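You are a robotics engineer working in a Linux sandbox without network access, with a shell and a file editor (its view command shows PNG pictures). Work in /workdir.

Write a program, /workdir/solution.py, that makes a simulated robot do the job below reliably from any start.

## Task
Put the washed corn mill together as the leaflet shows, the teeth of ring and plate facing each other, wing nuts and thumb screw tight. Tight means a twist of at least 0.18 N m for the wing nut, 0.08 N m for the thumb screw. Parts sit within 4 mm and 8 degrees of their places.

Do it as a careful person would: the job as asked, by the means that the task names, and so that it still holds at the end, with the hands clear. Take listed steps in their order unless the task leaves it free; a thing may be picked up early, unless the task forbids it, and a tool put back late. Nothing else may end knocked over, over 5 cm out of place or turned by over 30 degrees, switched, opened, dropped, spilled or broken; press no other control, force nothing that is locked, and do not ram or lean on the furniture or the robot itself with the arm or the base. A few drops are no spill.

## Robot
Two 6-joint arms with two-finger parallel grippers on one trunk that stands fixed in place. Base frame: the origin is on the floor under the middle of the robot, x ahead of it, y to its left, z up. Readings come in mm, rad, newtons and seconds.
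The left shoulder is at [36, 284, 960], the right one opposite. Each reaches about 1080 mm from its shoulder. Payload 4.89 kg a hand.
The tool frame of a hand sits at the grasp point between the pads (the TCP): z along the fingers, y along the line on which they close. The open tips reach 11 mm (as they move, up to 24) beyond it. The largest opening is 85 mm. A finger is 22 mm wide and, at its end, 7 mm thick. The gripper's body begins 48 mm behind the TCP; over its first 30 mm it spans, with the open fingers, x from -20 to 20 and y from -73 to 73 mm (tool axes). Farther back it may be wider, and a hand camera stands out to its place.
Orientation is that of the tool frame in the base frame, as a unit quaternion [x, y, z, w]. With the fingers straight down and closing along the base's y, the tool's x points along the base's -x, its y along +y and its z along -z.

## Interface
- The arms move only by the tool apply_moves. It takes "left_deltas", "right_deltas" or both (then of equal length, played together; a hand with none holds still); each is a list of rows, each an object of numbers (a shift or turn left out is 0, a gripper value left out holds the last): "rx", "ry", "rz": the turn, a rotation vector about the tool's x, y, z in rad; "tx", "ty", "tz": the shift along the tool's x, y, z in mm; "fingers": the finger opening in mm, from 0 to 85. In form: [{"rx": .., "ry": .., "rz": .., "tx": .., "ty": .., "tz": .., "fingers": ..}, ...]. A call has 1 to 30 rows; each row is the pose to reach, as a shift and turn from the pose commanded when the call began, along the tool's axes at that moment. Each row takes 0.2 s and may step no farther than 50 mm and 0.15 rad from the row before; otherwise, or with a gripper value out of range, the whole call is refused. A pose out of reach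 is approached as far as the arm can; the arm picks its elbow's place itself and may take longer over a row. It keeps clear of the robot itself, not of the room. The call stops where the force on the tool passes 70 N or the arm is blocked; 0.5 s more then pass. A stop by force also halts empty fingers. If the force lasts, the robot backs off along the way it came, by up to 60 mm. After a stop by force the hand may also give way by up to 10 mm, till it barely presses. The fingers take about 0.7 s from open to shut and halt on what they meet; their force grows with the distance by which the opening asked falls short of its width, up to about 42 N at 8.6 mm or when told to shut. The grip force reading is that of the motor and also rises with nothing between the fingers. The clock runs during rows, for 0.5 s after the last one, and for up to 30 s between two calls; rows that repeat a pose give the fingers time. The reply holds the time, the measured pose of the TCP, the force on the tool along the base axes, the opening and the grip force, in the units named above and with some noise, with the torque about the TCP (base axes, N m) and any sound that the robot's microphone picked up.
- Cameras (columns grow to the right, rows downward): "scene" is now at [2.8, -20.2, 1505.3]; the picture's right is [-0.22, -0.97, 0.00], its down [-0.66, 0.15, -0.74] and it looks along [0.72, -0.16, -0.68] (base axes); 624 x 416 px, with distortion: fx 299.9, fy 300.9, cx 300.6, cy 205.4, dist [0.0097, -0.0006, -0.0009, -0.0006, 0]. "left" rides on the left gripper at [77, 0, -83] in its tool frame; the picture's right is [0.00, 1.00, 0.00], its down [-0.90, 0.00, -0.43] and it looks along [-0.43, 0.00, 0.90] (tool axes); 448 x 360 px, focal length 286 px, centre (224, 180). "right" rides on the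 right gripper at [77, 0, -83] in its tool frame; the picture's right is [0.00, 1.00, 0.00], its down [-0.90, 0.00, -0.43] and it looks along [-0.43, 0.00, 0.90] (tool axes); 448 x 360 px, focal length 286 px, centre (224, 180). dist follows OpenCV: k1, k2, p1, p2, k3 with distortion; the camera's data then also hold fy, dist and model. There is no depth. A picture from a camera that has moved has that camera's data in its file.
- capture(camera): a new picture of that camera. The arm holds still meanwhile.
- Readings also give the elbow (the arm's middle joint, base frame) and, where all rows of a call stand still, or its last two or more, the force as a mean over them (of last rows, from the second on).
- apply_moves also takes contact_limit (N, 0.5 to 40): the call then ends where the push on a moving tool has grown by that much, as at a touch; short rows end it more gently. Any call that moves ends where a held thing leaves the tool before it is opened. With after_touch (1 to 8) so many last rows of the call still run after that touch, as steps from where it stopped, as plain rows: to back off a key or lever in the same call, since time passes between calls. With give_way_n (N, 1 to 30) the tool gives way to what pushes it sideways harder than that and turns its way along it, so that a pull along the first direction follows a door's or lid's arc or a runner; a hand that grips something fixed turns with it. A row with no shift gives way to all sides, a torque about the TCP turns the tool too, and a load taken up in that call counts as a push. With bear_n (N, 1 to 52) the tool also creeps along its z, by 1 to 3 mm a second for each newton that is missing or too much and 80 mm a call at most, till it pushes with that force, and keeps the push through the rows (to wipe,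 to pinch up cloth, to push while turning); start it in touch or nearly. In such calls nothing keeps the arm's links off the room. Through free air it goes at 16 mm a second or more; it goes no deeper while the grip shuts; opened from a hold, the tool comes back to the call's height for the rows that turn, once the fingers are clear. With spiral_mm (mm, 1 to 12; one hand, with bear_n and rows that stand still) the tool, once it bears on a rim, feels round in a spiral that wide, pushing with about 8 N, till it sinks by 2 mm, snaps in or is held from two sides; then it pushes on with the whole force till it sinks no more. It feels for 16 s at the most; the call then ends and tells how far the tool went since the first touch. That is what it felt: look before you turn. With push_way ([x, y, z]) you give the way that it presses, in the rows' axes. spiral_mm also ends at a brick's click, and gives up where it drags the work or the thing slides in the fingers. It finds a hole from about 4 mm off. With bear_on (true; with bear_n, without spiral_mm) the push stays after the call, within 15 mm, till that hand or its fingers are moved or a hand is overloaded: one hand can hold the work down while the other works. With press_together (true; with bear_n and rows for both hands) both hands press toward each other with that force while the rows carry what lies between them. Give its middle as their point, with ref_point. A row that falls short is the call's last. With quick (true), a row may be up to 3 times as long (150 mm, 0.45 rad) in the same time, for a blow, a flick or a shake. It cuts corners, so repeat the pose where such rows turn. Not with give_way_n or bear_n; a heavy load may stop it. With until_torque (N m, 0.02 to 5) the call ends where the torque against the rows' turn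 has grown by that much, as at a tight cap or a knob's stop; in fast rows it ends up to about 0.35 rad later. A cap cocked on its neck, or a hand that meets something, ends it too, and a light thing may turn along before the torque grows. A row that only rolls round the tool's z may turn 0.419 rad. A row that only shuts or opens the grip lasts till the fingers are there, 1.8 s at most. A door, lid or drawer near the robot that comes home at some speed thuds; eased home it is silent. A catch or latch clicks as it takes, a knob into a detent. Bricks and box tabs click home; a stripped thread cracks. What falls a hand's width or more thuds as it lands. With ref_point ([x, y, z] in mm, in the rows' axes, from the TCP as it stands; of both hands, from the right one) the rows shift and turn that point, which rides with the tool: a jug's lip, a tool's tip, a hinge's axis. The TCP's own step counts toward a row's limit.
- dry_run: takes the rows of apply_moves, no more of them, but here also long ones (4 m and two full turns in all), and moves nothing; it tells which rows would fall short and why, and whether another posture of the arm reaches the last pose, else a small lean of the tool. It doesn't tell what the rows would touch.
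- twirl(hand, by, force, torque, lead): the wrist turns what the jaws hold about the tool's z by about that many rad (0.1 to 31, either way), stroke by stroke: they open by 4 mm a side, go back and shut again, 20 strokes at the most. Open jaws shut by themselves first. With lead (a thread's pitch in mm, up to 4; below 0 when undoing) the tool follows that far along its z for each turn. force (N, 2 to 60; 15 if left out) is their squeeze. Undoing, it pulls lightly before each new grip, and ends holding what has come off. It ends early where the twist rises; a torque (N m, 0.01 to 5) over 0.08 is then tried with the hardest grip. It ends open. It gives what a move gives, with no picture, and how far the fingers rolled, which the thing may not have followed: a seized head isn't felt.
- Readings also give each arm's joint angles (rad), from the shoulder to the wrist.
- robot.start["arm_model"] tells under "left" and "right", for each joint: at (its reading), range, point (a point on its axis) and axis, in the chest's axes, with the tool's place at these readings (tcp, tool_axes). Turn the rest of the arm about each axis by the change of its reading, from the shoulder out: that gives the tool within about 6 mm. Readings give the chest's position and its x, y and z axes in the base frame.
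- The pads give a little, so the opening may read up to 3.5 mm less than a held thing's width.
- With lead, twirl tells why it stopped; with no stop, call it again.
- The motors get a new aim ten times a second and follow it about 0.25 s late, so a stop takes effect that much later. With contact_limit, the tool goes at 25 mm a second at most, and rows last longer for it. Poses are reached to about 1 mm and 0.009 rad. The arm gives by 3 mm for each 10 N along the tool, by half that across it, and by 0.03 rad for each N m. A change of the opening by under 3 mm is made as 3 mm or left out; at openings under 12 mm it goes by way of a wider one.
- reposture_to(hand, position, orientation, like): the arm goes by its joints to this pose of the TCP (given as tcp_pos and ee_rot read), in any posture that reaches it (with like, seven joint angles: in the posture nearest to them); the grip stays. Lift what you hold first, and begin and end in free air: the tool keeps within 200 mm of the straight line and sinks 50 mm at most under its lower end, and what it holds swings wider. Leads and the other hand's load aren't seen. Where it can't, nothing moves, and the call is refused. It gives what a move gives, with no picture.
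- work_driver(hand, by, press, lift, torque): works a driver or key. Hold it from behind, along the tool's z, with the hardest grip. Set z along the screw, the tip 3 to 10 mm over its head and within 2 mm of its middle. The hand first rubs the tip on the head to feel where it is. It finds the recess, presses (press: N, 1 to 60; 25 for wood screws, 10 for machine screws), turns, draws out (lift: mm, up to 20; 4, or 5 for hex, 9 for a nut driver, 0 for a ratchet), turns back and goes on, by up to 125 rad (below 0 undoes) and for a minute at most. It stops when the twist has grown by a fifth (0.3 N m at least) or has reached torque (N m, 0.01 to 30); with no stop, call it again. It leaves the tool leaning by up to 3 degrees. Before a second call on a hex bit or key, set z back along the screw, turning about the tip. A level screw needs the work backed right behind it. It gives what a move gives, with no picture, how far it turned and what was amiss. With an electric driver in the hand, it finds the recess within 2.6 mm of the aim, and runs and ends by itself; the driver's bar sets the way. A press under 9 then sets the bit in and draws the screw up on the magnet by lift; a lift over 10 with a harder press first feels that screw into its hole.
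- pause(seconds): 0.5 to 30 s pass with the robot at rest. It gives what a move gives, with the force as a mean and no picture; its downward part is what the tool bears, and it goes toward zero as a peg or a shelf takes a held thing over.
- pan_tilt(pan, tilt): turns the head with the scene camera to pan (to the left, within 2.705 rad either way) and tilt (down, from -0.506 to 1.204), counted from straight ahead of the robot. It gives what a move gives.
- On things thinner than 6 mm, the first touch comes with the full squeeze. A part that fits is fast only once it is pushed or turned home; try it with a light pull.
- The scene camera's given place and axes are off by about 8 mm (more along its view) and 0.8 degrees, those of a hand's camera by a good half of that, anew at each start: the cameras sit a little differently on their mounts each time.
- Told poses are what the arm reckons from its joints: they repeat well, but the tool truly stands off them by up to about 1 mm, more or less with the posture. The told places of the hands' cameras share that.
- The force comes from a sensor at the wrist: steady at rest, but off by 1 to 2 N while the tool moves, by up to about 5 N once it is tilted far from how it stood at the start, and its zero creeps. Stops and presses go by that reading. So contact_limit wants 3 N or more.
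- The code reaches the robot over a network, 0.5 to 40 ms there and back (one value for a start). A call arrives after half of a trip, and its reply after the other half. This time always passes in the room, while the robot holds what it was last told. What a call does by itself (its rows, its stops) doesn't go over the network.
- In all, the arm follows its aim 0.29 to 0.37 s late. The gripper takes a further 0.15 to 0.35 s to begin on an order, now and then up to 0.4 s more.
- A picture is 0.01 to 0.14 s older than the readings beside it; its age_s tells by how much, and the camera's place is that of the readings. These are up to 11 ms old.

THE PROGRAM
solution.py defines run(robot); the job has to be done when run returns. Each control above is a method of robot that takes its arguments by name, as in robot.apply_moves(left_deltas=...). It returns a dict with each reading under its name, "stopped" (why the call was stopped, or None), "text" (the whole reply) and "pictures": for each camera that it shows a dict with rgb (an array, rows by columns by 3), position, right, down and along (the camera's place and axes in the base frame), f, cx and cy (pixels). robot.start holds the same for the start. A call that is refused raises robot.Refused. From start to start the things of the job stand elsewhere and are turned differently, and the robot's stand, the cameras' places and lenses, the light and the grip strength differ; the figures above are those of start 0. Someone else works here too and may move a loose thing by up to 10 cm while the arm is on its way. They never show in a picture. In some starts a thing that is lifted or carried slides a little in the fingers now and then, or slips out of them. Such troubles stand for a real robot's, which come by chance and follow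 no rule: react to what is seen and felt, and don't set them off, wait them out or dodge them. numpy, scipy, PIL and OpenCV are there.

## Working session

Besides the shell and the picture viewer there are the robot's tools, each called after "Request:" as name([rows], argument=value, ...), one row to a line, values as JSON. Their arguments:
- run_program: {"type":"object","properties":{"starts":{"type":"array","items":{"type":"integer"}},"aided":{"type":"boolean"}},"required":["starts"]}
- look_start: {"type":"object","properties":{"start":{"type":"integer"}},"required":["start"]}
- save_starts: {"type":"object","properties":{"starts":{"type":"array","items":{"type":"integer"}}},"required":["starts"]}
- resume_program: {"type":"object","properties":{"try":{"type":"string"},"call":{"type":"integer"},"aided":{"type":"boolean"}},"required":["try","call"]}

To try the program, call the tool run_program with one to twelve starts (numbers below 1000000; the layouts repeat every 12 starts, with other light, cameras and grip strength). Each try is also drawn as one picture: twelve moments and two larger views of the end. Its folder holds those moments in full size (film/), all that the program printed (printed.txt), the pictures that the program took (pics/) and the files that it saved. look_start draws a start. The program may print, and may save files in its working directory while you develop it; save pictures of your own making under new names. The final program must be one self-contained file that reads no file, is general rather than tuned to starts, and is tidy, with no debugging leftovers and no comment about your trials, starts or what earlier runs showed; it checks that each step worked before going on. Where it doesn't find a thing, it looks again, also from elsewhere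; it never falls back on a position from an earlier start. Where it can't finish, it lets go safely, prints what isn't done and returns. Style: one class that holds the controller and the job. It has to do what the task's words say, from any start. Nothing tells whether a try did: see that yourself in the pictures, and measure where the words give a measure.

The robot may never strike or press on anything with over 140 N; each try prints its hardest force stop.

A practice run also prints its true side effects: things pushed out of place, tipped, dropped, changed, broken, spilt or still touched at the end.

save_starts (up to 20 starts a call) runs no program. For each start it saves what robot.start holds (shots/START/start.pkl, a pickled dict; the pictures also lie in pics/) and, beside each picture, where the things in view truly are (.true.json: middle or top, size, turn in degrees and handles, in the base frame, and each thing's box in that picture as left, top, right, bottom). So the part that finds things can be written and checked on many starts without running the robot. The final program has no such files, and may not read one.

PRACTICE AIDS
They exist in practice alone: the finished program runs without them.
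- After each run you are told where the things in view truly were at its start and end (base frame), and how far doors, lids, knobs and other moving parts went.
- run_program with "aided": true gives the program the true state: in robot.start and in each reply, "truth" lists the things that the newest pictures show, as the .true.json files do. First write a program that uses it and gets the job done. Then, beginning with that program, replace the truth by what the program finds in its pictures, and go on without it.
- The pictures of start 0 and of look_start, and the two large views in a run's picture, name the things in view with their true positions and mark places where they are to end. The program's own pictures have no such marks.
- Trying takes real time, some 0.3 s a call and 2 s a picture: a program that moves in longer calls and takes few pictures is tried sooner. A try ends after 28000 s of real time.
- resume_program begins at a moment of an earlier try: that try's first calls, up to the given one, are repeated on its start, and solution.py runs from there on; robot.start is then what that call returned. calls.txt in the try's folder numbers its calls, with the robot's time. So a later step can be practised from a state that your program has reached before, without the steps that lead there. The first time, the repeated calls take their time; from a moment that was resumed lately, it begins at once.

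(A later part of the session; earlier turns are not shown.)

```bash
cd /workdir && cat src/g_planning.py
```

```text
    # ------------------------------------------------------------------------------- planning

    def seat_of(self, part):
        """A part's seat and the direction out of it."""
        base = self.bench if part.on is None else part.on.pose
        return base @ part.seat, base[:3, :3] @ part.out

    def is_near_seat(self, part):
        if part.pose is None or part.on is not None and not part.on.fitted:
            return False
        seat, out = self.seat_of(part)
        off = (part.pose - seat)[:3, 3]
        return norm(off - (off @ out) * out) < 17 and -10 < off @ out < part.clear - 5

    def source_site(self, part):
        """The site where a part is now."""
        if not self.is_near_seat(part):
            return self.lying_site(part.kind, part.pose)
        seat, out = self.seat_of(part)
        return site_for(part.kind, alike(part.kind, part.pose), (part.clear - (part.pose - seat)[:3, 3] @ out) * out)

    def seat_site(self, part):
        seat, out = self.seat_of(part)
        site = site_for(part.kind, alike(part.kind, seat, part.thread is not None), part.clear * out,
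                        (52 if part.thread else 100) * DEG)
        site.gaps[np.array([grasp.grip.rough for grasp in part.kind.grasps])[site.grasp_of]] = 0
        return site

    def lying_site(self, kind, where):
        """The site where a part lies. Where it lies low, the finger tips should be down as well."""
        floor = apply(where, kind.shape.corners)[:, 2].min()
        out = (18 if floor < TABLE_TOP + 30 else 26) * Z - 1.5 * self.bench[:3, 0]
        if kind.name == "crank" and difference(kind, where, self.bench @ STANDS_HOLD["crank"]) < 30:
            out = -38 * self.bench[:3, 1]
        site = site_for(kind, alike(kind, self.as_gripped(kind, where)), out, floor=self.bench[2, 3])
        if lies_low(kind, where):
            site.costs[:, self.bench[2, 3] + site.gaps > floor + 4] += 1.5
        return site

    def as_gripped(self, kind, where):
        """A nut or screw that lies askew is taken as if it lay level, a little off the table."""
        if not lies_low(kind, where):
            return where
        where = turn(swing(where[:3, 0], where[:3, 0] * (1, 1, 0)), apply(where, 6 * Z)) @ where
        return shift(1.5 * Z) @ set_on_floor(kind, where, self.bench)

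    def posture_at(self, hand, side, tool):
        joints = joints_for(hand, tool, side)
        clear = joints is not None and self.arm_is_clear(hand, *arm_chain(hand, joints), margin=4)
        return joints if clear else None

    def ways_out(self, hand, side, tool, opening, least, load=None, left=None, leads=(), widening=0.0):
        """Pairs of tool poses that lead from a pose into free air, with a load or away from a part
        that is left there (both as points in the tool frame). Leads are further shifts to begin
        with. The hand keeps the least distance, and more by the widening's share of its way."""
        boxes = hand_boxes(opening, opening)

        def posture(offset):
            there = shift(offset) @ tool
            joints = self.posture_at(hand, side, there)
            more = widening * min(norm(offset), 80)
            if joints is None or self.hand_clearance(there, boxes, least + more) < least + more:
                return None
            if load is not None and self.points_clearance(apply(there, load), 4 + more / 2) < 4 + more / 2:
                return None
            if left is not None and gap_to(boxes, left - offset @ tool[:3, :3]) < 1.5:
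                return None
            return joints

        homeward = unit((apply(MIRROR[hand], ARM_BASE) - tool[:3, 3]) * (1, 1, 0))
        back, start = -tool[:3, 2], joints_for(hand, tool, side)
        level = unit(back * (1, 1, 0) + 0.01 * homeward)
        up = Z + 0.2 * homeward * (start is None or start[2] < 0.7)
        sideways = [way * np.cross(Z, homeward) + 10 * homeward + 8 * Z for way in (110, -110)]
        for first in [0 * Z, 30 * back, *leads, 80 * back, 60 * unit(homeward + Z),
                      60 * level + 8 * Z, 130 * level + 16 * Z, 170 * level + 20 * Z, *sideways]:
            count = int(norm(first) / 8)
            if any(posture(first * (n + 1) / count) is None for n in range(count)):
                continue
            for rise in np.r_[0:40:8, 40:260:16]:
                joints = posture(first + rise * up)
                if joints is None:
                    break
                if self.may_travel(hand, joints, opening, load, TRAVEL_MARGIN + 5) and (
                        left is None
                        or gap_to(boxes, left - (first + rise * up) @ tool[:3, :3]) > TRAVEL_MARGIN + 5):
                    yield [shift(first) @ tool, shift(first + rise * up) @ tool]
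                    break

    def any_way_out(self, *where, **what):
        return next(self.ways_out(*where, **what), None)

    def best_way_out(self, hand, side, tool, opening, least, load=None, left=None, leads=()):
        """The way out that leaves the most room and, with a load, has the least risk; or None."""
        def risk(way):
            risks = self.risk(polyline([tool] + way, 8), load)
            return risks.sum() + 5 * risks[-1]

        if load is not None:
            leads = [*leads] + [length * self.bench[:3, :3] @ direction(azimuth * DEG, 72 * DEG)
                                for azimuth in (0, 90, 135, 180, 225, 270) for length in (45, 85)]
        for widening in (0.09, 0.04, 0.0):
            ways = self.ways_out(hand, side, tool, opening, least, load, left, leads, widening)
            way = next(ways, None) if load is None else min(ways, key=risk, default=None)
            if way is not None:
                return way
        return None

    def measure_gap(self, site, entry):
        """Finds the room round the hand at an entry. What is nearest also bounds similar entries."""
        grasp = site.kind.grasps[site.grasp_of[entry]]
        boxes = hand_boxes(grasp.grip.width, grasp.grip.width + ROOM_TO_OPEN)
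        gap, culprit = self.nearest_to_hand(site.poses[site.pose_of[entry]] @ grasp.tool, boxes, AMPLE_GAP)
        if culprit is not None and gap < site.gaps[entry] - 0.3:
            others = similar_entries(site, entry, [-HAND_LENGTH * Z], 170)
            others = others[(site.gaps[others] >= LEAST_GAP)
                            & (site.kind.widths[site.grasp_of[others]] == grasp.grip.width)]
            local = np.einsum("ij,ijk->ik", culprit - site.tools[others, :, 3], site.tools[others, :, :3])
            site.gaps[others] = np.minimum(site.gaps[others], box_distance(local[:, None], *boxes).min(axis=1))
        site.gaps[entry] = gap
        site.measured.add(entry)

    def check_visit(self, site, index):
        """Notes a visit in its site if the arm can come and go, or else rules out all like it."""
        hand, entry, side = HANDS[index[0]], index[1], SIDES[index[2]]
        grasp, where = site.kind.grasps[site.grasp_of[entry]], site.poses[site.pose_of[entry]]
        tool, boxes = where @ grasp.tool, hand_boxes(grasp.grip.width, grasp.grip.width)
        visit = SimpleNamespace(hand=hand, side=side, grasp=grasp, tool=tool, pose=where, out=site.out,
                                least=min(float(site.gaps[entry]), 3.0) - 0.3,
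                                points=apply(grasp.held, site.kind.coarse))
        visit.clearance = site.gaps[entry]  #DBG
        freeing = [tool] + line(tool, shift(site.out) @ tool, 10)
        if any(self.posture_at(hand, side, there) is None for there in freeing):
            site.costs[index[0], similar_entries(site, entry, [-HAND_LENGTH * Z], 12), index[2]] = np.inf
        elif (any(self.hand_clearance(there, boxes, visit.least) < visit.least for there in freeing)
              or not self.find_ways(visit, self.any_way_out)):
            site.costs[index[0], similar_entries(site, entry, [-120 * Z, 60 * Y], 12), index[2]] = np.inf
        else:
            site.visits[index] = visit

    def find_ways(self, visit, way_out):
        """Notes in a visit its ways into free air, with and without the part. Tells if it has both."""
        freed, width = shift(visit.out) @ visit.tool, visit.grasp.grip.width
        way_out = partial(way_out, visit.hand, visit.side, least=visit.least)
        loaded = way_out(freed, width, load=visit.points, leads=[25 * unit(visit.out)])
        visit.loaded = loaded and [freed] + loaded
        visit.empty = loaded and way_out(visit.tool, width + ROOM_TO_OPEN, left=visit.points)
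        return bool(visit.empty)

    def grasp_costs(self, kind, hands):
        return kind.costs + np.float32([[0 if hand in hands else np.inf] for hand in HANDS])

    def plan_carry(self, source, target, hands=None, limit=np.inf):
        """The cheapest pair of visits, with one hand and one grasp, to two sites."""
        kind, checks = source.kind, 0
        for step in itertools.count():
            if step % 100 == 0:
                total = self.grasp_costs(kind, hands or self.hands) + least_costs(source) + least_costs(target)
            hand, grasp = divmod(int(total.argmin()), len(kind.grasps))
            if not total[hand, grasp] < limit or checks > 3000:
                return None
            if not is_sound(kind, kind.grasps[grasp]):
                total[:, grasp] = kind.costs[grasp] = np.inf
                continue
            (put_cost, put), (take_cost, take) = (best_entry(site, hand, grasp) for site in (target, source))
            bound, total[hand, grasp] = total[hand, grasp], kind.costs[grasp] + put_cost + take_cost
            if total[hand, grasp] > bound + 0.1:
                continue
            waiting = [(site, index) for site, index in ((target, put), (source, take)) if index not in site.visits]
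            if not waiting:
                return SimpleNamespace(take=source.visits[take], put=target.visits[put], cost=total[hand, grasp])
            site, index = min(waiting, key=lambda item: item[1][1] in item[0].measured)
            if index[1] in site.measured:
                self.check_visit(site, index)
                checks += 1
            else:
                self.measure_gap(site, index[1])

    def free_spots(self, count=3):
        """Places on the bare table that the hands reach well and that lie far from everything."""
        spots = grid_of(np.arange(-150, 11, 10), np.arange(-440, 311, 10), [0]).reshape(-1, 3)
        spots = apply(self.bench, spots)
        points = np.vstack([self.cloud.data] + [self.sweep_of(part) for part in self.parts
                                                if part.kind.name == "crank"])
        near, near_tall = (cKDTree(points[points[:, 2] > self.bench[2, 3] + height, :2]).query(spots[:, :2])[0]
                           for height in (0, 25))
        far = np.max([norm(spots - apply(MIRROR[hand], ARM_BASE)) for hand in self.hands], axis=0)
        worth = np.where(near > 30, np.minimum(near, 70) + np.minimum(near_tall, 130) - 0.25 * far, -np.inf)
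        chosen = []
        while len(chosen) < count and np.isfinite(worth.max()):
            chosen.append(spots[worth.argmax()])
            worth[norm(spots - chosen[-1]) < 120] = -np.inf
        return chosen

    def sweep_of(self, part):
        """Points that a part passes on its way into its seat."""
        seat, out = self.seat_of(part)
        return np.vstack([apply(seat, part.kind.coarse) + gap * out for gap in np.linspace(0, part.clear, 4)])

    def spare_site(self, kind, up, yaw, spot, lift=0.0):
        """The site where a part lies at a spot of the table, or None if it has no room there."""
        where = resting(kind, up, yaw + turn_of(self.bench)[2], spot, self.bench)
        if self.cloud.query(apply(where, kind.coarse), distance_upper_bound=9)[0].min() < 8:
            return None
        return self.lying_site(kind, shift(lift * Z) @ where)

    def stopovers(self, kind, odd_ups):
        """The ways to lay a part on a free spot of the table: for each a cost, whether the part
        will tip over, a function that makes the site, and the site's least costs."""
        lies = [(up, 0.0, 4.0 * (number >= kind.handy)) for number, up in enumerate(kind.rests)]
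        lies += [(up, lift, 10 + lift + 10 * min(tipping(kind, turn(swing(up, Z)), rest) for rest in kind.rests))
                 for up in odd_ups for lift in (2.0, 10.0)]
        for (rank, spot), (up, lift, cost) in itertools.product(enumerate(self.free_spots()), lies):
            for yaw in np.arange(1 if kind.round and abs(up[2]) > 0.99 else 12) * 30 * DEG:
                make = partial(self.spare_site, kind, up, yaw, spot, lift)
                site = make()
                if site is not None:
                    yield SimpleNamespace(cost=cost + 0.5 * rank, tips=lift > 0, make=make, least=least_costs(site))

    def plan_chain(self, source, target, stops):
        """The first carry of the cheapest chain from a source by way of stopovers to a target, and
        whether it ends there. Short of the target, a chain may end at a stopover.

        Nodes 0 and 1 are source and target. The carries' costs are lower bounds until planned."""
        own, count = self.grasp_costs(source.kind, self.hands), len(stops) + 2
        least = np.array([own, own] + [stop.least for stop in stops])
        arriving = CARRY_COST + np.array([np.inf, 0] + [stop.cost for stop in stops])
        ending = np.array([np.inf, 0] + [0 if target is None else 60 + stop.stale for stop in stops])
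        costs, sites, plans = np.zeros((count, count)), {0: source, 1: target}, {}
        costs[[False, True] + [stop.tips or target is None for stop in stops]] = np.inf
        changed = range(count)
        for _ in range(150):
            for node in set(changed) & set(sites):
                least[node] = np.inf if sites[node] is None else least_costs(sites[node])
            for node in changed:
                mine = least[node] + self.grasp_costs(source.kind, self.hands)
                usable = np.isfinite(mine)
                bounds = (least[:, usable] + mine[usable]).min(axis=1, initial=np.inf)
                costs[node], costs[:, node] = np.maximum(costs[node], bounds), np.maximum(costs[:, node], bounds)
            totals, before = dijkstra(costs + arriving, indices=0, return_predecessors=True)
            chain = [int((totals + ending).argmin())]
            if np.isinf((totals + ending).min()):
                break
            while chain[0] != 0:
                chain.insert(0, int(before[chain[0]]))
            waiting = [pair for pair in itertools.pairwise(chain) if pair not in plans]
            if not waiting:
                print("  chain", _, " >> ".join(tellp(plans[pair]) for pair in itertools.pairwise(chain)), chain)  #DBG
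                return plans[0, chain[1]], chain[1] == 1
            changed = min(waiting, key=min)
            sites = {node: sites[node] if node in sites else stops[node - 2].make() for node in (0, 1, *changed)}
            limit = costs[changed] + 4
            plan = self.plan_carry(*(sites[node] for node in changed), limit=limit)
            if plan is None:
                costs[changed] = limit + 2
            else:
                plans[changed], costs[changed] = plan, plan.cost
        print("  no chain", _)  #DBG
        firsts = [(plan.cost + arriving[to], plan, to == 1) for (start, to), plan in plans.items() if start == 0]
        return min(firsts, key=by_score, default=(0, None, False))[1:]

    def plan_move(self, part, aside):
        """The best next carry for a part, and whether it ends at the seat."""
        source, target = self.source_site(part), None if aside else self.seat_site(part)
        if self.plan_carry(source, source) is None:
            return None, False
        direct = target and self.plan_carry(source, target, limit=AWKWARD + 3 * (part.kind.name == "cup"))
        if direct:
            print("  plan", tellp(direct))  #DBG
            return direct, True
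        stops = list(self.stopovers(part.kind, [part.pose[2, :3]]))
        for stop in stops:
            stop.stale = 15 * (tipping(part.kind, part.pose, stop.make.args[1]) < 0.5)
        return self.plan_chain(source, target, stops)

    def hindrance(self, part):
        """The loose neighbour without which a hand could get at a part."""
        middle = apply(part.pose, part.kind.shape.middle)
        gaps = [(norm(apply(loose.pose, loose.kind.coarse) - middle).min(), loose) for loose in self.parts
                if loose is not part and not loose.fitted and loose.pose is not None]
        near = [loose for gap, loose in sorted(gaps, key=by_score) if gap < 130]
        for gone in [[loose] for loose in near] + [near] * (len(near) > 1):
            self.map_obstacles(part, *gone)
            source = self.source_site(part)
            if self.plan_carry(source, source):
                return gone[0]
        raise Setback(f"there is no way to take hold of the {part.kind.name}")
```

```bash
cd /workdir && cat src/d_vision.py
```

```text
# ---------------------------------------------------------------------------------------- vision

LIKE_ENOUGH, SHOWN_ENOUGH, STILL_THERE = 0.17, 0.25, 0.37


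def make_view(data):
    """A picture without distortion, with its camera."""
    matrix = np.array([[data["f"], 0, data["cx"] - 0.5],
                       [0, data.get("fy", data["f"]), data["cy"] - 0.5], [0, 0, 1]])
    rgb = np.asarray(data["rgb"], np.float32)
    if data.get("dist") is not None:
        rgb = cv2.undistort(rgb, matrix, np.asarray(data["dist"], float))
    axes = Rotation.from_matrix(np.c_[data["right"], data["down"], data["along"]]).as_matrix()
    return SimpleNamespace(image=cv2.GaussianBlur(rgb, (0, 0), 0.6), matrix=matrix,
                           pose=pose(axes, data["position"]), hand=None, known=None)


def pixels_of(view, seen):
    """The pixels of points that are given in the camera's frame."""
    seen = seen @ view.matrix.T
    return seen[..., :2] / np.maximum(seen[..., 2:], 1.0)


def project(view, points):
    return pixels_of(view, (points - view.pose[:3, 3]) @ view.pose[:3, :3])


def in_picture(view, pixels, border=3):
    size = np.array(view.image.shape[1::-1])
    return np.all((pixels > border) & (pixels < size - 1 - border), axis=-1)


def sample(image, pixels):
    """An image's values at an array (rows by columns by 2) of pixels."""
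    return cv2.remap(image, pixels.astype(np.float32), None, cv2.INTER_LINEAR,
                     borderMode=cv2.BORDER_REPLICATE)


def behind_fingers(view, seen):
    """Which points, given in a hand camera's frame, its own fingers hide."""
    points, eye = apply(view.mount, seen), view.mount[:3, 3]
    hidden = np.zeros(len(seen), bool)
    for finger in finger_poses(view.opening):
        local = inverse(finger)
        hidden |= hidden_by(FINGER, apply(local, eye), apply(local, points))
    return hidden


def outline(view, shape, seen_at, blockers=(), most=400):
    """The visible edges of a solid at a pose in the camera's frame: points, tangents, lengths."""
    eye = inverse(seen_at)[:3, 3]
    facing = np.einsum("ijk,ik->ij", shape.normals, eye - shape.points) > 0
    index = np.nonzero((facing[:, 0] != facing[:, 1]) | (shape.sharp & facing[:, 0]) | shape.rim)[0]
    index = index[in_picture(view, pixels_of(view, apply(seen_at, shape.points[index])))]
    stride = len(index) // (2 * most) + 1
    index = index[::stride]
    index = index[~hidden_by(shape, eye, shape.points[index])]
    seen = apply(seen_at, shape.points[index])
    hidden = behind_fingers(view, seen) if view.hand else seen[:, 2] < 0
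    for blocker, where in blockers:
        local = inverse(where) @ view.pose
        hidden |= hidden_by(blocker, local[:3, 3], apply(local, seen))
    index, seen = index[~hidden], seen[~hidden]
    pixels = pixels_of(view, seen)
    along = pixels_of(view, seen + shape.tangents[index] @ seen_at[:3, :3].T) - pixels
    return SimpleNamespace(points=shape.points[index], pixels=pixels,
                           normals=unit(along)[:, ::-1] * (1, -1),
                           lengths=norm(along) * shape.lengths[index] * stride)


def edges_across(view, marks, reach):
    """For each outline point: the offsets of the picture's edges across it, and their strengths."""
    offsets = np.arange(-np.ceil(reach) - 2, np.ceil(reach) + 3)
    profile = sample(view.image, marks.pixels[:, None] + offsets[:, None] * marks.normals[:, None])
    change, colour = profile[:, 2:] - profile[:, :-2], profile[:, 2:] + profile[:, :-2] + 40
    brighter = np.einsum("ijk,ijk->ij", change, unit(colour))
    slope = np.sqrt(np.maximum(9 * norm(change) ** 2 - 8 * brighter ** 2, 1e-6))
    before, peak, after = slope[:, :-2], slope[:, 1:-1], slope[:, 2:]
    is_peak = (peak >= before) & (peak > after)
    between = 0.5 * (before - after) / np.where(is_peak, before - 2 * peak + after, -np.inf)
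    contrast = (2 * peak / norm(colour[:, 1:-1])) ** 2
    return offsets[2:-2] + between, is_peak * contrast / (contrast + 0.16 ** 2)


def edge_support(view, marks, spread=0.8):
    """For each outline point: how well the picture shows an edge there, from 0 to 1."""
    if not len(marks.points):
        return np.zeros(0)
    offsets, strengths = edges_across(view, marks, 2.5 * spread)
    return (strengths * np.exp(-0.5 * (offsets / spread) ** 2)).max(axis=1)


def note_known(view, items):
    """Notes in a view the outlines of solids that are known to be there."""
    marks = [outline(view, shape, inverse(view.pose) @ where, items[:n] + items[n + 1:], most=2000)
             for n, (shape, where) in enumerate(items)]
    pixels = np.vstack([m.pixels for m in marks])
    if len(pixels) >= 6:
        view.known = cKDTree(pixels), np.vstack([m.normals for m in marks])


def telling_lengths(view, marks):
    """The lengths of outline points; zero where a known solid has an edge there anyway."""
    if view.known is None or not len(marks.points):
        return marks.lengths
    tree, normals = view.known
    distance, index = tree.query(marks.pixels, k=6)
    across = np.einsum("ijk,ik->ij", tree.data[index] - marks.pixels[:, None], marks.normals)
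    parallel = np.abs(np.einsum("ijk,ik->ij", normals[index], marks.normals)) > 0.9
    return marks.lengths * ~np.any((distance < 4) & (np.abs(across) < 1.3) & parallel, axis=1)


def tally(shape, where, views, blockers=()):
    """The length of a solid's outline that pictures show as edges, and its whole length."""
    shown = whole = 0.0
    for view in views:
        marks = outline(view, shape, inverse(view.pose) @ where, blockers)
        lengths = telling_lengths(view, marks)
        shown, whole = shown + edge_support(view, marks) @ lengths, whole + lengths.sum()
    return shown, whole


def support(shape, where, views, blockers=(), expected=0.0):
    """The share of a solid's outline, or of an expected length, that pictures show as edges."""
    shown, whole = tally(shape, where, views, blockers)
    return shown / (max(whole, expected) + 10)


def fit_edges(sightings, doubt, spreads, start=0.0):
    """Adjusts parameters until outlines lie on the pictures' edges.

    A sighting is a view, a solid, a function from the parameters to the solid's pose in the
    camera's frame, and the things that may hide it. The parameters are zero, give or take
    their doubt. The search narrows through the spreads (pixels).
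    """
    doubt = np.asarray(doubt, float)
    scaled = start / doubt
    for spread in spreads:
        rows = []
        for view, shape, place, blockers in sightings:
            marks = outline(view, shape, place(scaled * doubt), blockers)
            if len(marks.points) < 5:
                continue
            nudged = [pixels_of(view, apply(place((scaled + nudge) * doubt), marks.points))
                      for nudge in 1e-3 * np.eye(len(doubt))]
            slopes = np.einsum("pij,ij->ip", nudged - marks.pixels, marks.normals) / 1e-3
            rows.append((slopes, marks.lengths, *edges_across(view, marks, 2.5 * spread + 1)))
        if not rows:
            break
        slopes, lengths, offsets, strengths = map(np.concatenate, zip(*rows))
        step = np.zeros(len(doubt))
        for _ in range(8):
            misses = offsets - (slopes @ step)[:, None]
            odds = strengths ** 2 * np.exp(-0.5 * (misses / spread) ** 2)
            odds *= (lengths / (odds.sum(axis=1) + 0.1) / (8 * spread ** 2))[:, None]
            step = np.linalg.solve(slopes.T * odds.sum(axis=1) @ slopes + np.eye(len(doubt)),
                                   slopes.T @ (odds * offsets).sum(axis=1) - scaled)
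        scaled += step
    return scaled * doubt


def grid_of(*ranges):
    return np.stack(np.meshgrid(*ranges, indexing="ij"), axis=-1)


def find_bench(view, cell=6.0):
    """Matches the pattern of the pale boards on the table. Gives its likeness and the bench."""
    floor = grid_of(np.arange(0, 1700, cell), np.arange(-1400, 1400, cell), [TABLE_TOP + 8])[:, :, 0]
    pixels = project(view, floor)
    red, green, blue = np.log(sample(view.image, pixels) + 8).transpose(2, 0, 1)
    pine = np.minimum(green - blue, 0.6) + green - red + 0.15 * green
    pine = np.clip(pine - cv2.GaussianBlur(pine, (0, 0), 40 / cell), -0.1, 0.1) / 0.1
    pine *= in_picture(view, pixels)
    steps = np.arange(-70, 71) * cell
    around, best = grid_of(steps, steps), (-1, None)
    low, high = np.transpose(FLOORS, (2, 0, 1))[:, :, :2]
    for yaw in np.arange(-80, 81, 2) * DEG:
        local = around @ spin(2, yaw)[:2, :2]
        beyond = box_distance(local[:, :, None], low, high).min(axis=2)
        pattern = (np.abs(beyond) < 24) * -np.sign(beyond).astype(np.float32)
        likeness = cv2.matchTemplate(pine, pattern, cv2.TM_CCORR) / np.abs(pattern).sum()
        row, column = np.unravel_index(likeness.argmax(), likeness.shape)
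        if likeness.max() > best[0]:
            best = likeness.max(), pose(spin(2, yaw), floor[row + 70, column + 70] - 8 * Z)
    return best


def find_leaflet(views, bench):
    """The pose of the mill's leaflet in the bench frame: where its frame is white against dark."""
    along, up = np.linspace(-195, 195, 14), np.linspace(15, 280, 8)
    rim = np.array([(0, y, z) for y in along for z in (0, 297)]
                   + [(0, y, z) for y in (-210, 210) for z in up])
    inward = 7 * (np.sign(np.clip(rim, (0, -200, 10), (0, 200, 290)) - rim))
    feet = grid_of(np.arange(80, 380, 6), np.arange(-420, -100, 6), [0]).reshape(-1, 1, 3)
    whites, best = [np.log(view.image.min(axis=2) + 8) for view in views], (-np.inf, None)
    for yaw in np.arange(-34, 35, 2) * DEG:
        leaning = turn(yaw * Z) @ turn(LEAFLET_LEAN * Y)
        edges = [apply(bench, feet + apply(leaning, edge)) for edge in (rim + inward, rim - inward)]
        contrast = 0.0
        for view, white in zip(views, whites):
            inside, outside = (project(view, edge) for edge in edges)
            step = np.clip(sample(white, inside) - sample(white, outside), -0.3, 0.3)
            contrast = contrast + (step * in_picture(view, inside)).mean(axis=1)
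        if contrast.max() > best[0]:
            best = contrast.max(), shift(feet[contrast.argmax(), 0]) @ leaning
    return best[1]


def cover(view, corner_sets, grow=0):
    """The mask of the pixels that convex bodies, given by their corners, take up."""
    mask = np.zeros(view.image.shape[:2], np.uint8)
    for corners in corner_sets:
        seen = apply(inverse(view.pose), corners)
        if seen[:, 2].max() > 20:
            pixels = np.clip(pixels_of(view, np.maximum(seen, (-np.inf, -np.inf, 20))), -9e3, 9e3)
            cv2.fillConvexPoly(mask, cv2.convexHull(pixels.round().astype(np.int32)), 1)
    return cv2.dilate(mask, np.ones((2 * grow + 1,) * 2, np.uint8)) > 0


def bodies(shape, where):
    return [apply(where, piece.corners) for piece in shape.pieces]


def read_paints(view, bench, room):
    """Notes in a view where loose parts can show, and how much each pixel looks like a paint."""
    tiles = grid_of(np.arange(-276, 200, 100), np.arange(-532, 400, 100), [0]).reshape(-1, 1, 3)
    hiding = [apply(inverse(local), corners_of(low[None], high[None]))
              for local, low, high in list(zip(*room))[2:6]]
    hiding += [p.corners for p in MILL.pieces + STANDS.pieces if p.middle[2] > 25 or p.paint != "pine"]
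    fingers = [c for finger in finger_poses(view.opening) for c in bodies(FINGER, view.tool @ finger)]
    view.free = cover(view, apply(bench, tiles + BOX_CORNERS * (100, 100, 0)))
    view.free &= ~cover(view, [apply(bench, corners) for corners in hiding] + fingers, 2)
    red, green, blue = np.log(view.image + 6).transpose(2, 0, 1)
    ruddy, golden = red - green, green - blue
    wood = view.free & (red - blue > 0.15) & (green > 3.7) & (ruddy < 0.5)
    wood_ruddy, wood_golden, wood_light = (
        [np.median(channel[wood]) for channel in (ruddy, golden, green)] if wood.sum() > 2000
        else (0.25, 0.3, 4.7))
    yellow = golden - ruddy - min(wood_golden - wood_ruddy, 0.17)
    grey = (0.55 * (wood_ruddy + wood_golden) - ruddy - golden) / 0.1
    glint = np.minimum((0.4 * wood_ruddy - ruddy) / 0.04, (yellow - 0.1) / 0.06)
    paints = {"steel": np.minimum(grey, (golden + 0.25) / 0.1),
              "iron": np.maximum(grey, np.minimum((wood_light - 0.7 - green) / 0.2, grey + 2.5)),
              "nylon": np.minimum(grey, (green - wood_light + 0.1) / 0.2),
              "brass": np.maximum((yellow - 0.33) / 0.1, glint),
              "red": np.minimum((ruddy - wood_ruddy - 0.14) / 0.08, (-yellow - 0.05) / 0.06),
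              "blue": (-0.2 - golden) / 0.15}
    view.paints = {paint: np.clip(0.5 + 0.5 * value, 0, 1).astype(np.float32)
                   for paint, value in paints.items()}


def evidence(view, kind):
    """Per pixel: 1 where it has one of a part's paints, -1 where not, 0 where that can't be told."""
    painted = np.max([view.paints[paint] for paint in kind.paints], axis=0)
    return (2 * painted - 1) * view.free


def likely_spots(kind, views, bench, count):
    """The places in the work area where most of a part's main paint shows."""
    (near, right), (far, left) = WORK_AREA
    floor = apply(bench, grid_of(np.arange(near, far, 3), np.arange(right, left, 3),
                                 [min(kind.shape.radius, 50) * 0.4])[:, :, 0])
    total, weights = 0.0, 0.2
    for view in views:
        pixels = project(view, floor)
        weight = sample(view.free.astype(np.float32), pixels) * in_picture(view, pixels)
        weight *= unit(view.pose[:3, 3] - floor)[..., 2] ** 4
        total, weights = total + weight * sample(view.paints[kind.paint], pixels), weights + weight
    heat, spots = cv2.GaussianBlur(total / weights, (0, 0), kind.shape.radius / 9), []
    while len(spots) < count and heat.max() > 0.06:
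        spots.append(floor[np.unravel_index(heat.argmax(), heat.shape)])
        heat[norm(floor - spots[-1]) < min(1.3 * kind.shape.radius, 55)] = 0
    return spots


def best_views(views, spot, radius, count=3):
    """Near, steep and unhindered views of a spot that differ in their direction."""
    around = spot + grid_of(*[np.linspace(-0.7, 0.7, 5) * radius] * 2, [0])[:, :, 0]
    if not views:
        return []
    sights, worth = unit([view.pose[:3, 3] - spot for view in views]), []
    for view, sight in zip(views, sights):
        pixels = project(view, around)
        shown = np.mean(sample(view.free.astype(np.float32), pixels) * in_picture(view, pixels))
        worth.append(shown ** 2 * sight[2] / norm(view.pose[:3, 3] - spot) ** 2 * (shown > 0.35))
    worth, chosen = np.array(worth), []
    while len(chosen) < count and worth.max() > 0:
        chosen.append(views[worth.argmax()])
        worth *= np.minimum(norm(sights - sights[worth.argmax()]), 0.5)
    return chosen


def floor_under(bench, points):
    """The height of the table or board under each point."""
    low, high = np.transpose(FLOORS, (2, 0, 1))
    over = box_distance(apply(inverse(bench), points)[..., None, :2], low[:, :2], high[:, :2]) < 0
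    return bench[2, 3] + (over * high[:, 2]).max(axis=-1)


def set_on_floor(kind, where, bench):
    points = apply(where, kind.points)
    return shift((floor_under(bench, points) - points[:, 2]).max() * Z) @ where


def resting(kind, up, yaw, spot, bench):
    """A part's pose as it lies at a spot with one of its directions pointing up."""
    where = shift(spot) @ turn(yaw * Z) @ turn(swing(up, Z)) @ shift(-kind.shape.middle)
    return set_on_floor(kind, where, bench)


def difference(kind, a, b):
    """How far a part's rim moves from one pose to another, turns that don't show left aside."""
    middle = kind.shape.middle
    axes = slice(2, 3) if kind.round else slice(0, 3)
    turned = min(norm(((a @ twin)[:3, axes] - b[:3, axes]).T).max() for twin in kind.twins)
    return norm(apply(a, middle) - apply(b, middle)) + turned * kind.shape.radius


def guesses(kind, spot, views, bench, count):
    """Resting poses near a spot whose silhouettes best cover the part's paints."""
    cell, half = kind.cell, int(1.3 * kind.shape.radius / kind.cell)
    steps = np.arange(-half - half // 2, half + half // 2 + 1) * cell
    floor = spot + grid_of(steps, steps, [0])[:, :, 0]
    patches = []
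    for view in views:
        pixels = project(view, floor)
        soft = cv2.GaussianBlur(evidence(view, kind), (0, 0), 0.4 * cell)
        patches.append((sample(soft, pixels) + 0.4) * in_picture(view, pixels))
    found = []
    for up in kind.rests:
        yaws = 1 if kind.round and abs(up[2]) > 0.99 else 60 if kind.shape.radius > 65 else 24
        for yaw in np.arange(yaws) * 2 * np.pi / yaws:
            where, covered = resting(kind, up, yaw, spot, bench), 0.0
            for view, patch in zip(views, patches):
                eye = view.pose[:3, 3]
                rays = apply(where, kind.points) - eye
                cells = (eye - spot + rays * (spot[2] - eye[2]) / rays[:, 2:])[:, :2] / cell
                silhouette = np.zeros((2 * half + 1,) * 2, np.float32)
                silhouette[tuple(np.clip(cells + half + 0.5, 0, 2 * half).astype(int).T)] = 1
                covered = covered + cv2.matchTemplate(patch, silhouette, cv2.TM_CCORR)
            row, column = np.unravel_index(covered.argmax(), covered.shape)
            found.append((covered.max(), up, yaw, floor[row + half, column + half]))
    chosen = []
    for covered, *lie in sorted(found, key=lambda item: -item[0]):
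        where = resting(kind, *lie, bench)
        if covered <= 0 or len(chosen) == count:
            break
        if all(difference(kind, where, known) > 0.33 * kind.shape.radius for known in chosen):
            chosen.append(where)
    return chosen


def fit_pose(shape, where, views, doubt, spreads, blockers=(), pivot=None):
    """Adjusts a solid's pose to pictures. The doubt is along and about the pivot's axes."""
    pivot = shift(apply(where, shape.middle)) if pivot is None else pivot
    rest = inverse(pivot) @ where

    def place(x, view):
        return inverse(view.pose) @ pivot @ small_move(x) @ rest

    sightings = [(view, shape, partial(place, view=view), blockers) for view in views]
    return pivot @ small_move(fit_edges(sightings, doubt, spreads)) @ rest


def stripes(kind, where, view):
    """How plainly the face of ring or plate that is turned to a camera shows teeth, 0 to 1."""
    front = apply(inverse(where), view.pose[:3, 3])[2] > 0
    angles = np.arange(192) * 2 * np.pi / 192
    circle = np.c_[24.5 * np.cos(angles), 24.5 * np.sin(angles), np.full(192, 6.6 * front)]
    light = np.log(sample(view.image, project(view, apply(where, circle))[None])[0, :, 1] + 20)
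    waves = np.abs((np.diff(light, append=light[0]) * np.exp(24j * angles)).reshape(6, -1).mean(axis=1))
    return float(np.clip(np.median(waves) / 0.03 - 0.3, 0, 1))


def likeness(kind, where, views, blockers=()):
    """How well a part at a pose explains pictures, by edges, paint and teeth."""
    middle = apply(where, kind.shape.middle)
    shared, total, teeth = 0.0, 1.0, []
    for view in views:
        scale = view.matrix[0, 0] / norm(view.pose[:3, 3] - middle)
        own = np.zeros(view.free.shape, np.uint8)
        pixels = project(view, apply(where, skin(kind.shape)))
        own[tuple(pixels[in_picture(view, pixels)].round().astype(int).T[::-1])] = 1
        own = cv2.morphologyEx(own, cv2.MORPH_CLOSE, np.ones((5, 5), np.uint8))
        around = cv2.dilate(own, np.ones((2 * int(10 * scale) + 1,) * 2, np.uint8)) * view.free > 0
        painted, own = (evidence(view, kind)[around] + 1) / 2, own[around] > 0
        shared, total = shared + 2 * painted[own].sum(), total + own.sum() + painted.sum()
        facing = unit(view.pose[:3, 3] - middle) @ where[:3, 2] * kind.teeth
        if abs(facing) > 0.4:
            teeth.append(abs(stripes(kind, where, view) - (facing < 0)))
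    return (support(kind.shape, where, views, blockers) * shared / total
            * (0.5 + 0.5 * np.mean(teeth) if teeth else 1))


def recognise(kind, spot, views, bench, blockers, count=4, hunches=()):
    """The likeness and the pose of a part that is supposed to lie at a spot."""
    views, best = best_views(views, spot, kind.shape.radius), (0.0, None)
    for where in list(hunches) + guesses(kind, spot, views, bench, count) if views else ():
        lean = min(0.15, 4 / kind.shape.radius)
        spreads = (3, 2, 1.2, 0.8) if kind.shape.radius < 25 else (5, 3, 2, 1.2, 0.8)
        where = fit_pose(kind.shape, where, views, (4, 4, 2, lean, lean, 0.2), spreads, blockers)
        best = max(best, (likeness(kind, where, views, blockers), where), key=by_score)
    return best
```

```bash
cd /workdir && cat src/b_models.py src/i_threads.py
```

```text
# ------------------------------------------------------------------------- the mill and its parts

TABLE_TOP = 740.0
AXIS = 149.8  # the height of the barrel's axis
STUD_X, STUD_Y, STUD_FOOT, STUD_TOP = 52.2, 58.6, AXIS - 24.4, AXIS - 3.3
THROAT_Y, THROAT_TOP = -45.1, AXIS + 41.4
RACK_X, RACK_TOP, BOARD_TOP = -205.1, 7.6, 10.3
RING_DROP = 12.5  # how much lower the ring hangs on the shaft than on its spigot
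LEAFLET_LEAN = 0.47
WORK_AREA = np.array([(-290, -540), (170, 390)])
SAFE_AREA = np.array([(-170, -400), (30, 300)])  # what falls here stays on the table and in reach
SCAN_POINTS = np.array([(-180, -90, 0), (-180, -270, 0), (-180, -450, 0), (50, -430, 0), (50, -220, 0),
                        (-180, 90, 0), (-180, 270, 0), (50, 300, 0), (50, 130, 0)], float)
FLOORS = (((RACK_X - 32.7, RACK_X + 32.7), (-348.3, 270.9), (0, RACK_TOP)),  # rack
          ((-64.9, 64.9), (-119.7, 85.7), (0, BOARD_TOP)),                   # mill's board
          ((20.2, 69), (-314.6, -255.2), (0, 7.6)))                          # foot of crank stand


def room_boxes(leaflet):
    """What stands round the mill's end of the table, as (pose, low, high) in the bench frame."""
    level = pose()
    stairs = shift((0, -369, 577)) @ turn(0.574 * X)
    pump_leaflet = shift((141, 390, 0)) @ turn(LEAFLET_LEAN * Y)
    boxes = [(level, (-295, -548, -740), (520, 915, 0)),          # table
             (level, (-360, 950, -740), (600, 1500, 1200)),       # side wall
             (level, (-250, 535, 0), (40, 900, 175)),             # pump
             (level, (-215, 363, 0), (5, 540, 26)),               # tray and impeller
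             (pump_leaflet, (0, -215, 0), (12, 215, 305)),
             (leaflet, (-10, -222, 0), (12, 222, 310)),
             (stairs, (-101, -1500, -3), (600, 1500, 400)),       # stringers
             (stairs, (-250, -1500, 105), (600, 1500, 1200))]     # treads and railing
    boxes += [(level, *np.transpose(spans)) for spans in FLOORS]
    return (np.array([inverse(b[0]) for b in boxes]), np.array([b[1] for b in boxes], float),
            np.array([b[2] for b in boxes], float))


def mill_body():
    on_axis = (0, AXIS)
    column = [((-89.6, 20), (-38.4, 20)), ((-73.7, 48.5), (-48.4, 48.5)),
              ((-70.1, 100), (-44.4, 100)), ((-76.3, 128.2), (-28.5, 128.2))]
    pieces = [rod(1, (-84, 7.1), 37, "steel", on_axis, bore=33),
              rod(1, (-90.5, -5.9), 45.8, "steel", on_axis, bore=35, floor=7),
              rod(1, (-5.9, 0), 61.7, "steel", on_axis, bore=35),
              rod(1, (-105.1, -90), 27.6, "steel", on_axis, bore=14.7),
              rod(2, (AXIS + 12, THROAT_TOP), 42, "steel", (0, THROAT_Y), bore=31),
              block((-37.9, 37.9), (-98.1, -30.8), (9, 20), "steel", 1),
              block(*FLOORS[1], "pine"), rod(2, (BOARD_TOP, 14.3), 60, "pine", (0, 21), bore=51)]
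    pieces += [slab(0, (-9, 9), low + high, "steel") for low, high in itertools.pairwise(column)]
    for s in (1, -1):
        pieces += [block((s * 44.1, s * 60.4), (-10, 70), (AXIS - 33.7, STUD_FOOT), "steel", 1),
                   block((s * 22, s * 60.4), (-13.4, -0.7), (AXIS - 33.7, AXIS - 6.5), "steel", 1),
                   rod(2, (STUD_FOOT, STUD_TOP), 5.4, "steel", (s * STUD_X, STUD_Y))]
    return solid(pieces, 2)


def stands():
    """The drying rack with its slots and cradles, and the stands for crank and hopper."""
    pieces = [block(*FLOORS[0], "pine"), block(*FLOORS[2], "pine"),
              rod(2, (RACK_TOP, 19), 15.4, "pine", (RACK_X, -325.6), bore=7),
              block((34.5, 54.7), (-273.5, -258.5), (7, 147), "pine"),
              rod(1, (-312.3, -273), 13.7, "pine", (44.6, 135.4)),
              rod(2, (0, 20), 58, "pine", (-86, -319.5), bore=32)]
    pieces += [block((RACK_X - 16, RACK_X + 16), (y - 2.4, y + 2.4), (RACK_TOP, 21), "pine")
               for y in (28.3, 14.9, -37.2, -49.5)]
    chocks = (((15, 22.7), (18, 25), 13), ((15, 22.7), (-47, -40), 13), ((12, 18), (152, 203), 12),
              ((8, 14), (-105, -89), 11), ((9, 15), (-157, -145), 11))
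    pieces += [block(RACK_X + s * np.array(xs), ys, (RACK_TOP, top), "pine")
               for xs, ys, top in chocks for s in (1, -1)]
    return solid(pieces, 2.5)


def grip(at, across, width, play=4.0, cost=0.0, rough=False):
    """A place to hold a part by; its middle may lie up to `play` beside that of the pads. A rough
    grip is good enough to move a part on the table, but not to seat it."""
    return SimpleNamespace(at=np.array(at, float), across=across, width=width, play=play, cost=cost,
                           rough=rough)


def slanting_grips(shape, angles):
    """Rough grips from corner to corner of a part that lies with its y axis upright."""
    for angle in angles:
        across = spin(1, angle * DEG) @ X
        along = shape.corners @ across
        ends = np.array([shape.corners[np.abs(along - end) < 0.3].mean(axis=0)
                         for end in (along.min(), along.max())]) * (1, 0, 1)
        offset = norm(np.cross(ends[1] - ends[0], across)) / 2
        if offset < 9.5:
            yield grip(ends.mean(axis=0), across, np.ptp(along), 5 * (offset < 4), 5 + offset / 3, True)


def kind_of(name, pieces, rests, grips, round_=False, twins=(), spacing=1.5, teeth=0, handy=1, slants=()):
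    """A kind of part. Rests are the directions in it that can point up while it lies still; the
    first `handy` ones are those to lay it down in. Twins are the half turns that leave it looking
    the same, teeth the side of z that has them."""
    shape = solid(pieces, spacing)
    cell = np.sqrt(shape.radius) / 3.2
    return SimpleNamespace(name=name, shape=shape, cell=cell, points=thin_out(skin(shape), 0.8 * cell),
                           coarse=thin_out(skin(shape), 1.6 * cell), grasps=None,
                           paint=pieces[0].paint, paints={p.paint for p in pieces} - {None},
                           rests=unit(rests), grips=grips + list(slanting_grips(shape, slants)),
                           round=round_, teeth=teeth, handy=handy,
                           twins=[pose()] + [turn(np.pi * axis) for axis in twins])


def part_kinds():
    wing = [(6, 2.3), (17, 9.5), (17, 19), (15.5, 20.6), (8.4, 20.6), (6, 13)]
    yield kind_of("auger", [rod(2, (-97, -95.5, 95.5, 97), (11, 14, 14, 11), "steel"),
                         rod(2, (-30.5, 56.5), 19, "steel"), rod(2, (-24, 50), 25, None),
                         rod(2, (-21, -20), 31.6, None), rod(2, (46, 47), 31.6, None)],
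               [X], [grip((0, 0, 76), X, 14, 0), grip((0, 0, -50), X, 14, 8, cost=2)], round_=True, spacing=2)
    yield kind_of("ring", [rod(2, (0, 6.6), 58, "iron", bore=39.6)], [X, Z, -Z],
               [grip((0, 0, 3.3), X, 58, 9.5)], round_=True, teeth=1)
    yield kind_of("plate", [rod(2, (0, 6.6), 58, "iron", bore=16.4),
                         rod(2, (6.6, 18.5), 24, "iron", bore=16.4)],
               [Z, X, (0.47, 0, -0.88), -Z, (1, 0, 0.3), (1, 0, -0.3)],
               [grip((0, 0, 3.3), X, 58, 8), grip((0, 0, 13), X, 24, 8)], round_=True, teeth=-1, handy=2)
    yield kind_of("collar", [rod(2, (-7.8, 7.8), 21.8, "brass", bore=15)], [X, Z],
               [grip((0, 0, 0), X, 21.8, 7), grip((0, 0, 0), Z, 15.6, cost=2)], round_=True, twins=[X], spacing=1,
               slants=(25, 50))
    yield kind_of("yoke", [block((-64.2, 64.2), (-10.8, 10.8), (0, 8.8), "steel"),
                        block((-10.7, 10.7), (-8.7, 8.7), (6, 36.7), "steel", 1.3),
                        rod(1, (-12.3, 30.8), 7.2, "steel", (0, 24)),
                        rod(1, (8.7, 14.1), 15.7, "brass", (0, 24)),
                        rod(1, (30.8, 40), 21.3, "brass", (0, 24))]
               + [rod(2, (8, 8.81), 7.3, "steel", (s * STUD_X, 0)) for s in (1, -1)],
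               [Z, (0, 1, 0.1), (0, -0.4, 0.9), (0, -0.6, -0.8), (0.46, 0, -0.89), (-0.46, 0, -0.89)],
               [grip((0, 0, 25), X, 21.4), grip((0, 35.4, 24), X, 21.3, cost=2)]
               + [grip((x, 0, z), Y, 21.6, 0, abs(x) / 9) for x in (27, -27, 42, -42) for z in (6, 8.5)]
               + [grip((x, 0, 8.5), spin(2, skew) @ Y, 21.6 + 27 * abs(skew), 0, 3 + 5 * abs(skew), True)
                  for x in (29, -29) for skew in np.linspace(-0.45, 0.45, 6)])
    yield kind_of("wing nut", [rod(2, (0, 11.7), 15, "brass", bore=6.4)]
               + [slab(1, (-1.8, 1.8), [(s * x, z) for x, z in wing], "brass") for s in (1, -1)],
               [Y, Z, -Z, (0, 0.87, -0.5), (0.34, 0.93, 0.1), (-0.34, 0.93, 0.1)],
               [grip((0, 0, 14.3), X, 34, 8)], twins=[Z], spacing=1, handy=2, slants=(20, 40, 55, 90, -55, -40, -20))
    yield kind_of("spacer", [rod(2, (-6.1, 6.1), 27.2, "nylon", bore=16.5)], [X, Z],
               [grip((0, 0, 0), X, 27.2, 8), grip((0, 0, 0), Z, 12.2, cost=2)], round_=True, twins=[X], spacing=1,
               slants=(20, 40, 60))
    yield kind_of("crank", [rod(1, (-70.5, -52.3, -24.6, -3.7), (18.2, 25.4, 23.8, 15.8), "red",
                             (0, -100)),
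                         rod(1, (-9.7, 9.7), 26, "steel", bore=16),
                         rod(2, (9, 23.9), 15.8, "steel", bore=8.3),
                         block((-6.4, 6.4), (-1, 7), (-100, -10), "steel", 1),
                         rod(1, (-3.7, 6.5), 20, "steel", (0, -100))],
               [(0, -1, 0.033), (1, 0, -0.03), (-1, 0, -0.03)],
               [grip((0, 0, 0), spin(1, roll * DEG) @ X, 26) for roll in (0, 11, -11)]
               + [grip((0, -6, 0), X, 26, cost=0.3)]
               + [grip((0, -40, -100), across, 24.6, 0, 7, True) for across in (X, Z)])
    yield kind_of("thumb screw", [block((-11.7, 11.7), (-2.4, 2.4), (3.6, 19), "brass", 0.8),
                               rod(2, (0, 3.2), 12.4, "brass"), rod(2, (-9.4, 0), 5.3, "steel")],
               [(0, 0.97, -0.23), (0, 0.94, 0.34), (0.35, 0.92, -0.15), (-0.35, 0.92, -0.15), Z],
               [grip((0, 0, 10), X, 23.6, 9)], twins=[Z], spacing=1, slants=(30, 60, 80, -80, -60, -30))
    yield kind_of("hopper", [rod(2, (15, 61.4), (40, 97.8), "steel", bore=(23.8, 92)),
                          rod(2, (0, 15), 30, "steel", bore=23.8),
                          rod(2, (61.4, 76), 97.8, "steel", bore=92)],
               [Z, -Z, (0.87, 0, 0.48)], [grip((46.8, 0, 69), X, 4.2)], round_=True, spacing=2)
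    yield kind_of("lid", [rod(2, (7.7, 12.5), 99.8, "red"), rod(2, (0, 7.7), 88, "red"),
                       rod(2, (12.5, 20), 17.8, "red"),
                       rod(2, (20, 23, 33.6, 35.6), (17.8, 23.6, 23.6, 18.6), "red")],
               [Z, -Z, (0.5, 0, -0.87)], [grip((0, 0, 28.3), X, 23.6)], round_=True, spacing=2)
    yield kind_of("cup", [rod(2, (0, 35.2), (46.7, 60.4), "blue", bore=(42.8, 57), floor=3)],
               [Z, -Z, (0.98, 0, 0.19)], [grip((0, 0, 33), X, 60)], round_=True)


MILL, STANDS = mill_body(), stands()
KINDS = {part.name: part for part in part_kinds()}
SEARCH_ORDER = ("cup", "lid", "crank", "hopper", "ring", "yoke", "auger", "plate", "spacer",
                "wing nut", "thumb screw", "collar")
RING_IN_RACK = frame(Y, Z, (RACK_X - 1, 18.4, 36.6))
STANDS_HOLD = {"crank": shift((44.6, -299.4, 134.8)) @ turn(0.02 * X), "ring": RING_IN_RACK}


# A threaded part is started this deep. It is run down by fingers that stand `fork` apart, with
# their tips `low` over its base, and tightened to its twist (N m) with the tips `high` over it.
NUT_THREAD = SimpleNamespace(started=5.3, pitch=1.0, fork=22.0, low=9.0, high=14.0, twist=0.18)
SCREW_THREAD = SimpleNamespace(started=2.7, pitch=1.0, fork=18.0, low=8.0, high=8.0, twist=0.08)


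def leaflet_steps():
    """The parts in the leaflet's order. Each has its seat and the way out of it, in the frame of
    the bench or of the part that it sits on, and the length over which it is guided there."""
    def part(name, seat, out, guided, clear=0.0, on=None, thread=None):
        return SimpleNamespace(kind=KINDS[name], seat=seat, out=out, guided=guided, on=on,
                               clear=max(clear, guided) + 10, thread=thread,
                               pose=None, last_seen=None, fitted=False, tight=thread is None, steps=0)

    def on_axis(y, sag=0.3):
        return frame(Y, Z, (0, y, AXIS - sag))

    crank = part("crank", shift((0, -127, AXIS - 0.3)), -Y, 33.2)
    hopper = part("hopper", shift((0, THROAT_Y, THROAT_TOP - 15)), Z, 15)
    return [part("auger", on_axis(-53.5), Y, 85, clear=158),
            part("ring", on_axis(0), Y, 7.1, clear=43.5),
            part("plate", on_axis(7.5, 0.9), Y, 36),
            part("collar", on_axis(33.8, 0.9), Y, 17.5),
            part("yoke", shift((0, STUD_Y, STUD_FOOT)), Z, 21.1),
            *[part("wing nut", shift((s * STUD_X, STUD_Y, STUD_FOOT + 8.8)), Z, 12.3, thread=NUT_THREAD)
              for s in (1, -1)],
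            part("spacer", on_axis(-111.2), -Y, 45.4),
            crank,
            part("thumb screw", shift(23.9 * Z), Z, 9.4, on=crank, thread=SCREW_THREAD),
            hopper,
            part("lid", shift(68.3 * Z), Z, 7.7, on=hopper),
            part("cup", shift((0, 21, BOARD_TOP)), Z, 4)]

    # -------------------------------------------------------------------------------- threads

    def plan_turning(self, part):
        """A hand and a tool pose, as upright as can be, in which the fingers straddle the seated
        nut or screw and the wrist has a whole stroke before it."""
        thread, options = part.thread, []
        centre = self.seat_of(part)[0][:3, 3] + thread.high * Z
        for lean, hand, swerve in itertools.product(np.arange(0, 25, 2), self.hands, (0, 0.4, -0.4, 1, -1)):
            homeward = apply(MIRROR[hand], ARM_BASE) - centre
            back = direction(np.arctan2(homeward[1], homeward[0]) + swerve, lean * DEG)
            tool = frame(-back, Y, centre + (tip_reach(thread.fork) + thread.low - thread.high) * back)
            joints = joints_for(hand, tool)
            if joints is not None:
                unwound = joints[5] * (1 if hand == "left" else -1) - STROKE / 2
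                options.append((lean + 6 * strain(joints), hand, tool @ turn(unwound * Z)))
        boxes = hand_boxes(thread.fork, thread.fork)
        for _, hand, start in sorted(options, key=by_score):
            tools = [shift(height * Z) @ start @ turn(roll * Z) @ shift(-lift * Z)
                     for roll in np.linspace(0, STROKE, 12) for height, lift in ((0, 0), (8, OVER_THE_WINGS))]
            if all(self.posture_at(hand, 1, tool) is not None and self.hand_clearance(tool, boxes, 2) >= 2
                   for tool in tools):
                print("  turning", hand, round(np.arccos(-start[2, 2]) / DEG), joints_for(hand, start))  #DBG
                return hand, start
        raise Setback(f"no hand can turn the {part.kind.name}")

    def twist(self, hand, centre):
        """The torque with which a part on an upright thread resists being tightened."""
        return (self.torque(hand) + np.cross(self.tool(hand)[:3, 3] - centre, self.force(hand)) / 1000)[2]

    def roll(self, hand, angle, step=0.39, **options):
        """Rolls the tool round its fingers. Gives the angle by which it fell short."""
        goal, count = self.aim[hand] @ turn(angle * Z), int(abs(angle) / step) + 1
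        self.send(hand, [goal @ turn(-left * Z) for left in np.linspace(angle, 0, count + 1)[1:]], **options)
        return wrap(turn_of(inverse(self.aim[hand]) @ goal)[2] - angle / 2) + angle / 2

    def turn_firmly(self, part, hand):
        """Grips the wings and turns them bit by bit until they resist well beyond what counts as
        tight. Gives the angle turned."""
        thread, centre, angle = part.thread, part.pose[:3, 3], 0.0
        self.follow(hand, [self.aim[hand] @ shift((thread.low - thread.high) * Z)])
        at_rest = self.twist(hand, centre)
        self.set_fingers(hand, 0)
        while angle < PLAY and self.twist(hand, centre) - at_rest < 1.9 * thread.twist:
            angle += 0.04
            self.send(hand, [self.aim[hand] @ turn(0.04 * Z)] * 3)
            print("   firm", round(angle, 2), round(self.twist(hand, centre) - at_rest, 3), self.torque(hand), self.force(hand), self.opening(hand))  #DBG
        reached = self.twist(hand, centre)
        self.set_fingers(hand, thread.fork)
        part.tight = reached - self.twist(hand, centre) > 1.5 * thread.twist
        print("   released", reached - self.twist(hand, centre))  #DBG
        return angle

    def tighten(self, part):
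        """Runs a nut or screw down between loose fingers, half a turn to the stroke, and turns it
        tight."""
        thread, seat = part.thread, self.seat_of(part)[0]
        self.map_obstacles(part)
        hand, start = self.plan_turning(part)
        start = shift((part.pose - seat)[:3, 3] * (0.5, 0.5, 0)) @ start
        wings = start[:3, :3].T @ part.pose[:3, 0]
        angle, height = np.arctan2(wings[1], wings[0]) % np.pi, part.pose[2, 3] - seat[2, 3]
        over = shift(-OVER_THE_WINGS * Z)
        self.map_obstacles()
        self.set_fingers(hand, thread.fork)
        self.reach_in(hand, shift(height * Z) @ start @ turn(angle * Z) @ over)
        for _ in range(26):
            tool = shift(height * Z) @ start @ turn(angle * Z)
            self.carry(hand, [tool], step=5, contact_limit=8)
            short = self.roll(hand, STROKE - angle, 0.36 if height > 2 else 0.15, until_torque=0.7 * thread.twist)
            print("   stroke", round(height, 1), round(angle / DEG), round(short / DEG), self.force(hand), self.torque(hand), self.opening(hand))  #DBG
            turned = np.pi - angle - short
            if self.state["stopped"]:
                turned = max(turned, 0.0)
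                self.roll(hand, angle + turned - (STROKE - short))
                turned += self.turn_firmly(part, hand)
                short = STROKE - angle - turned
            angle = (angle + turned + 0.05) % np.pi - 0.05
            height = 0.0 if part.tight else max(height - thread.pitch * turned / (2 * np.pi), 0.0)
            part.pose = frame(Z, (start @ turn(angle * Z))[:3, 1], (*part.pose[:2, 3], seat[2, 3] + height))
            self.follow(hand, [self.aim[hand] @ over])
            if part.tight:
                break
            self.roll(hand, angle - (STROKE - short))
        self.get_clear(hand)
        if not part.tight:
            raise Setback(f"the {part.kind.name} does not get tight")
```

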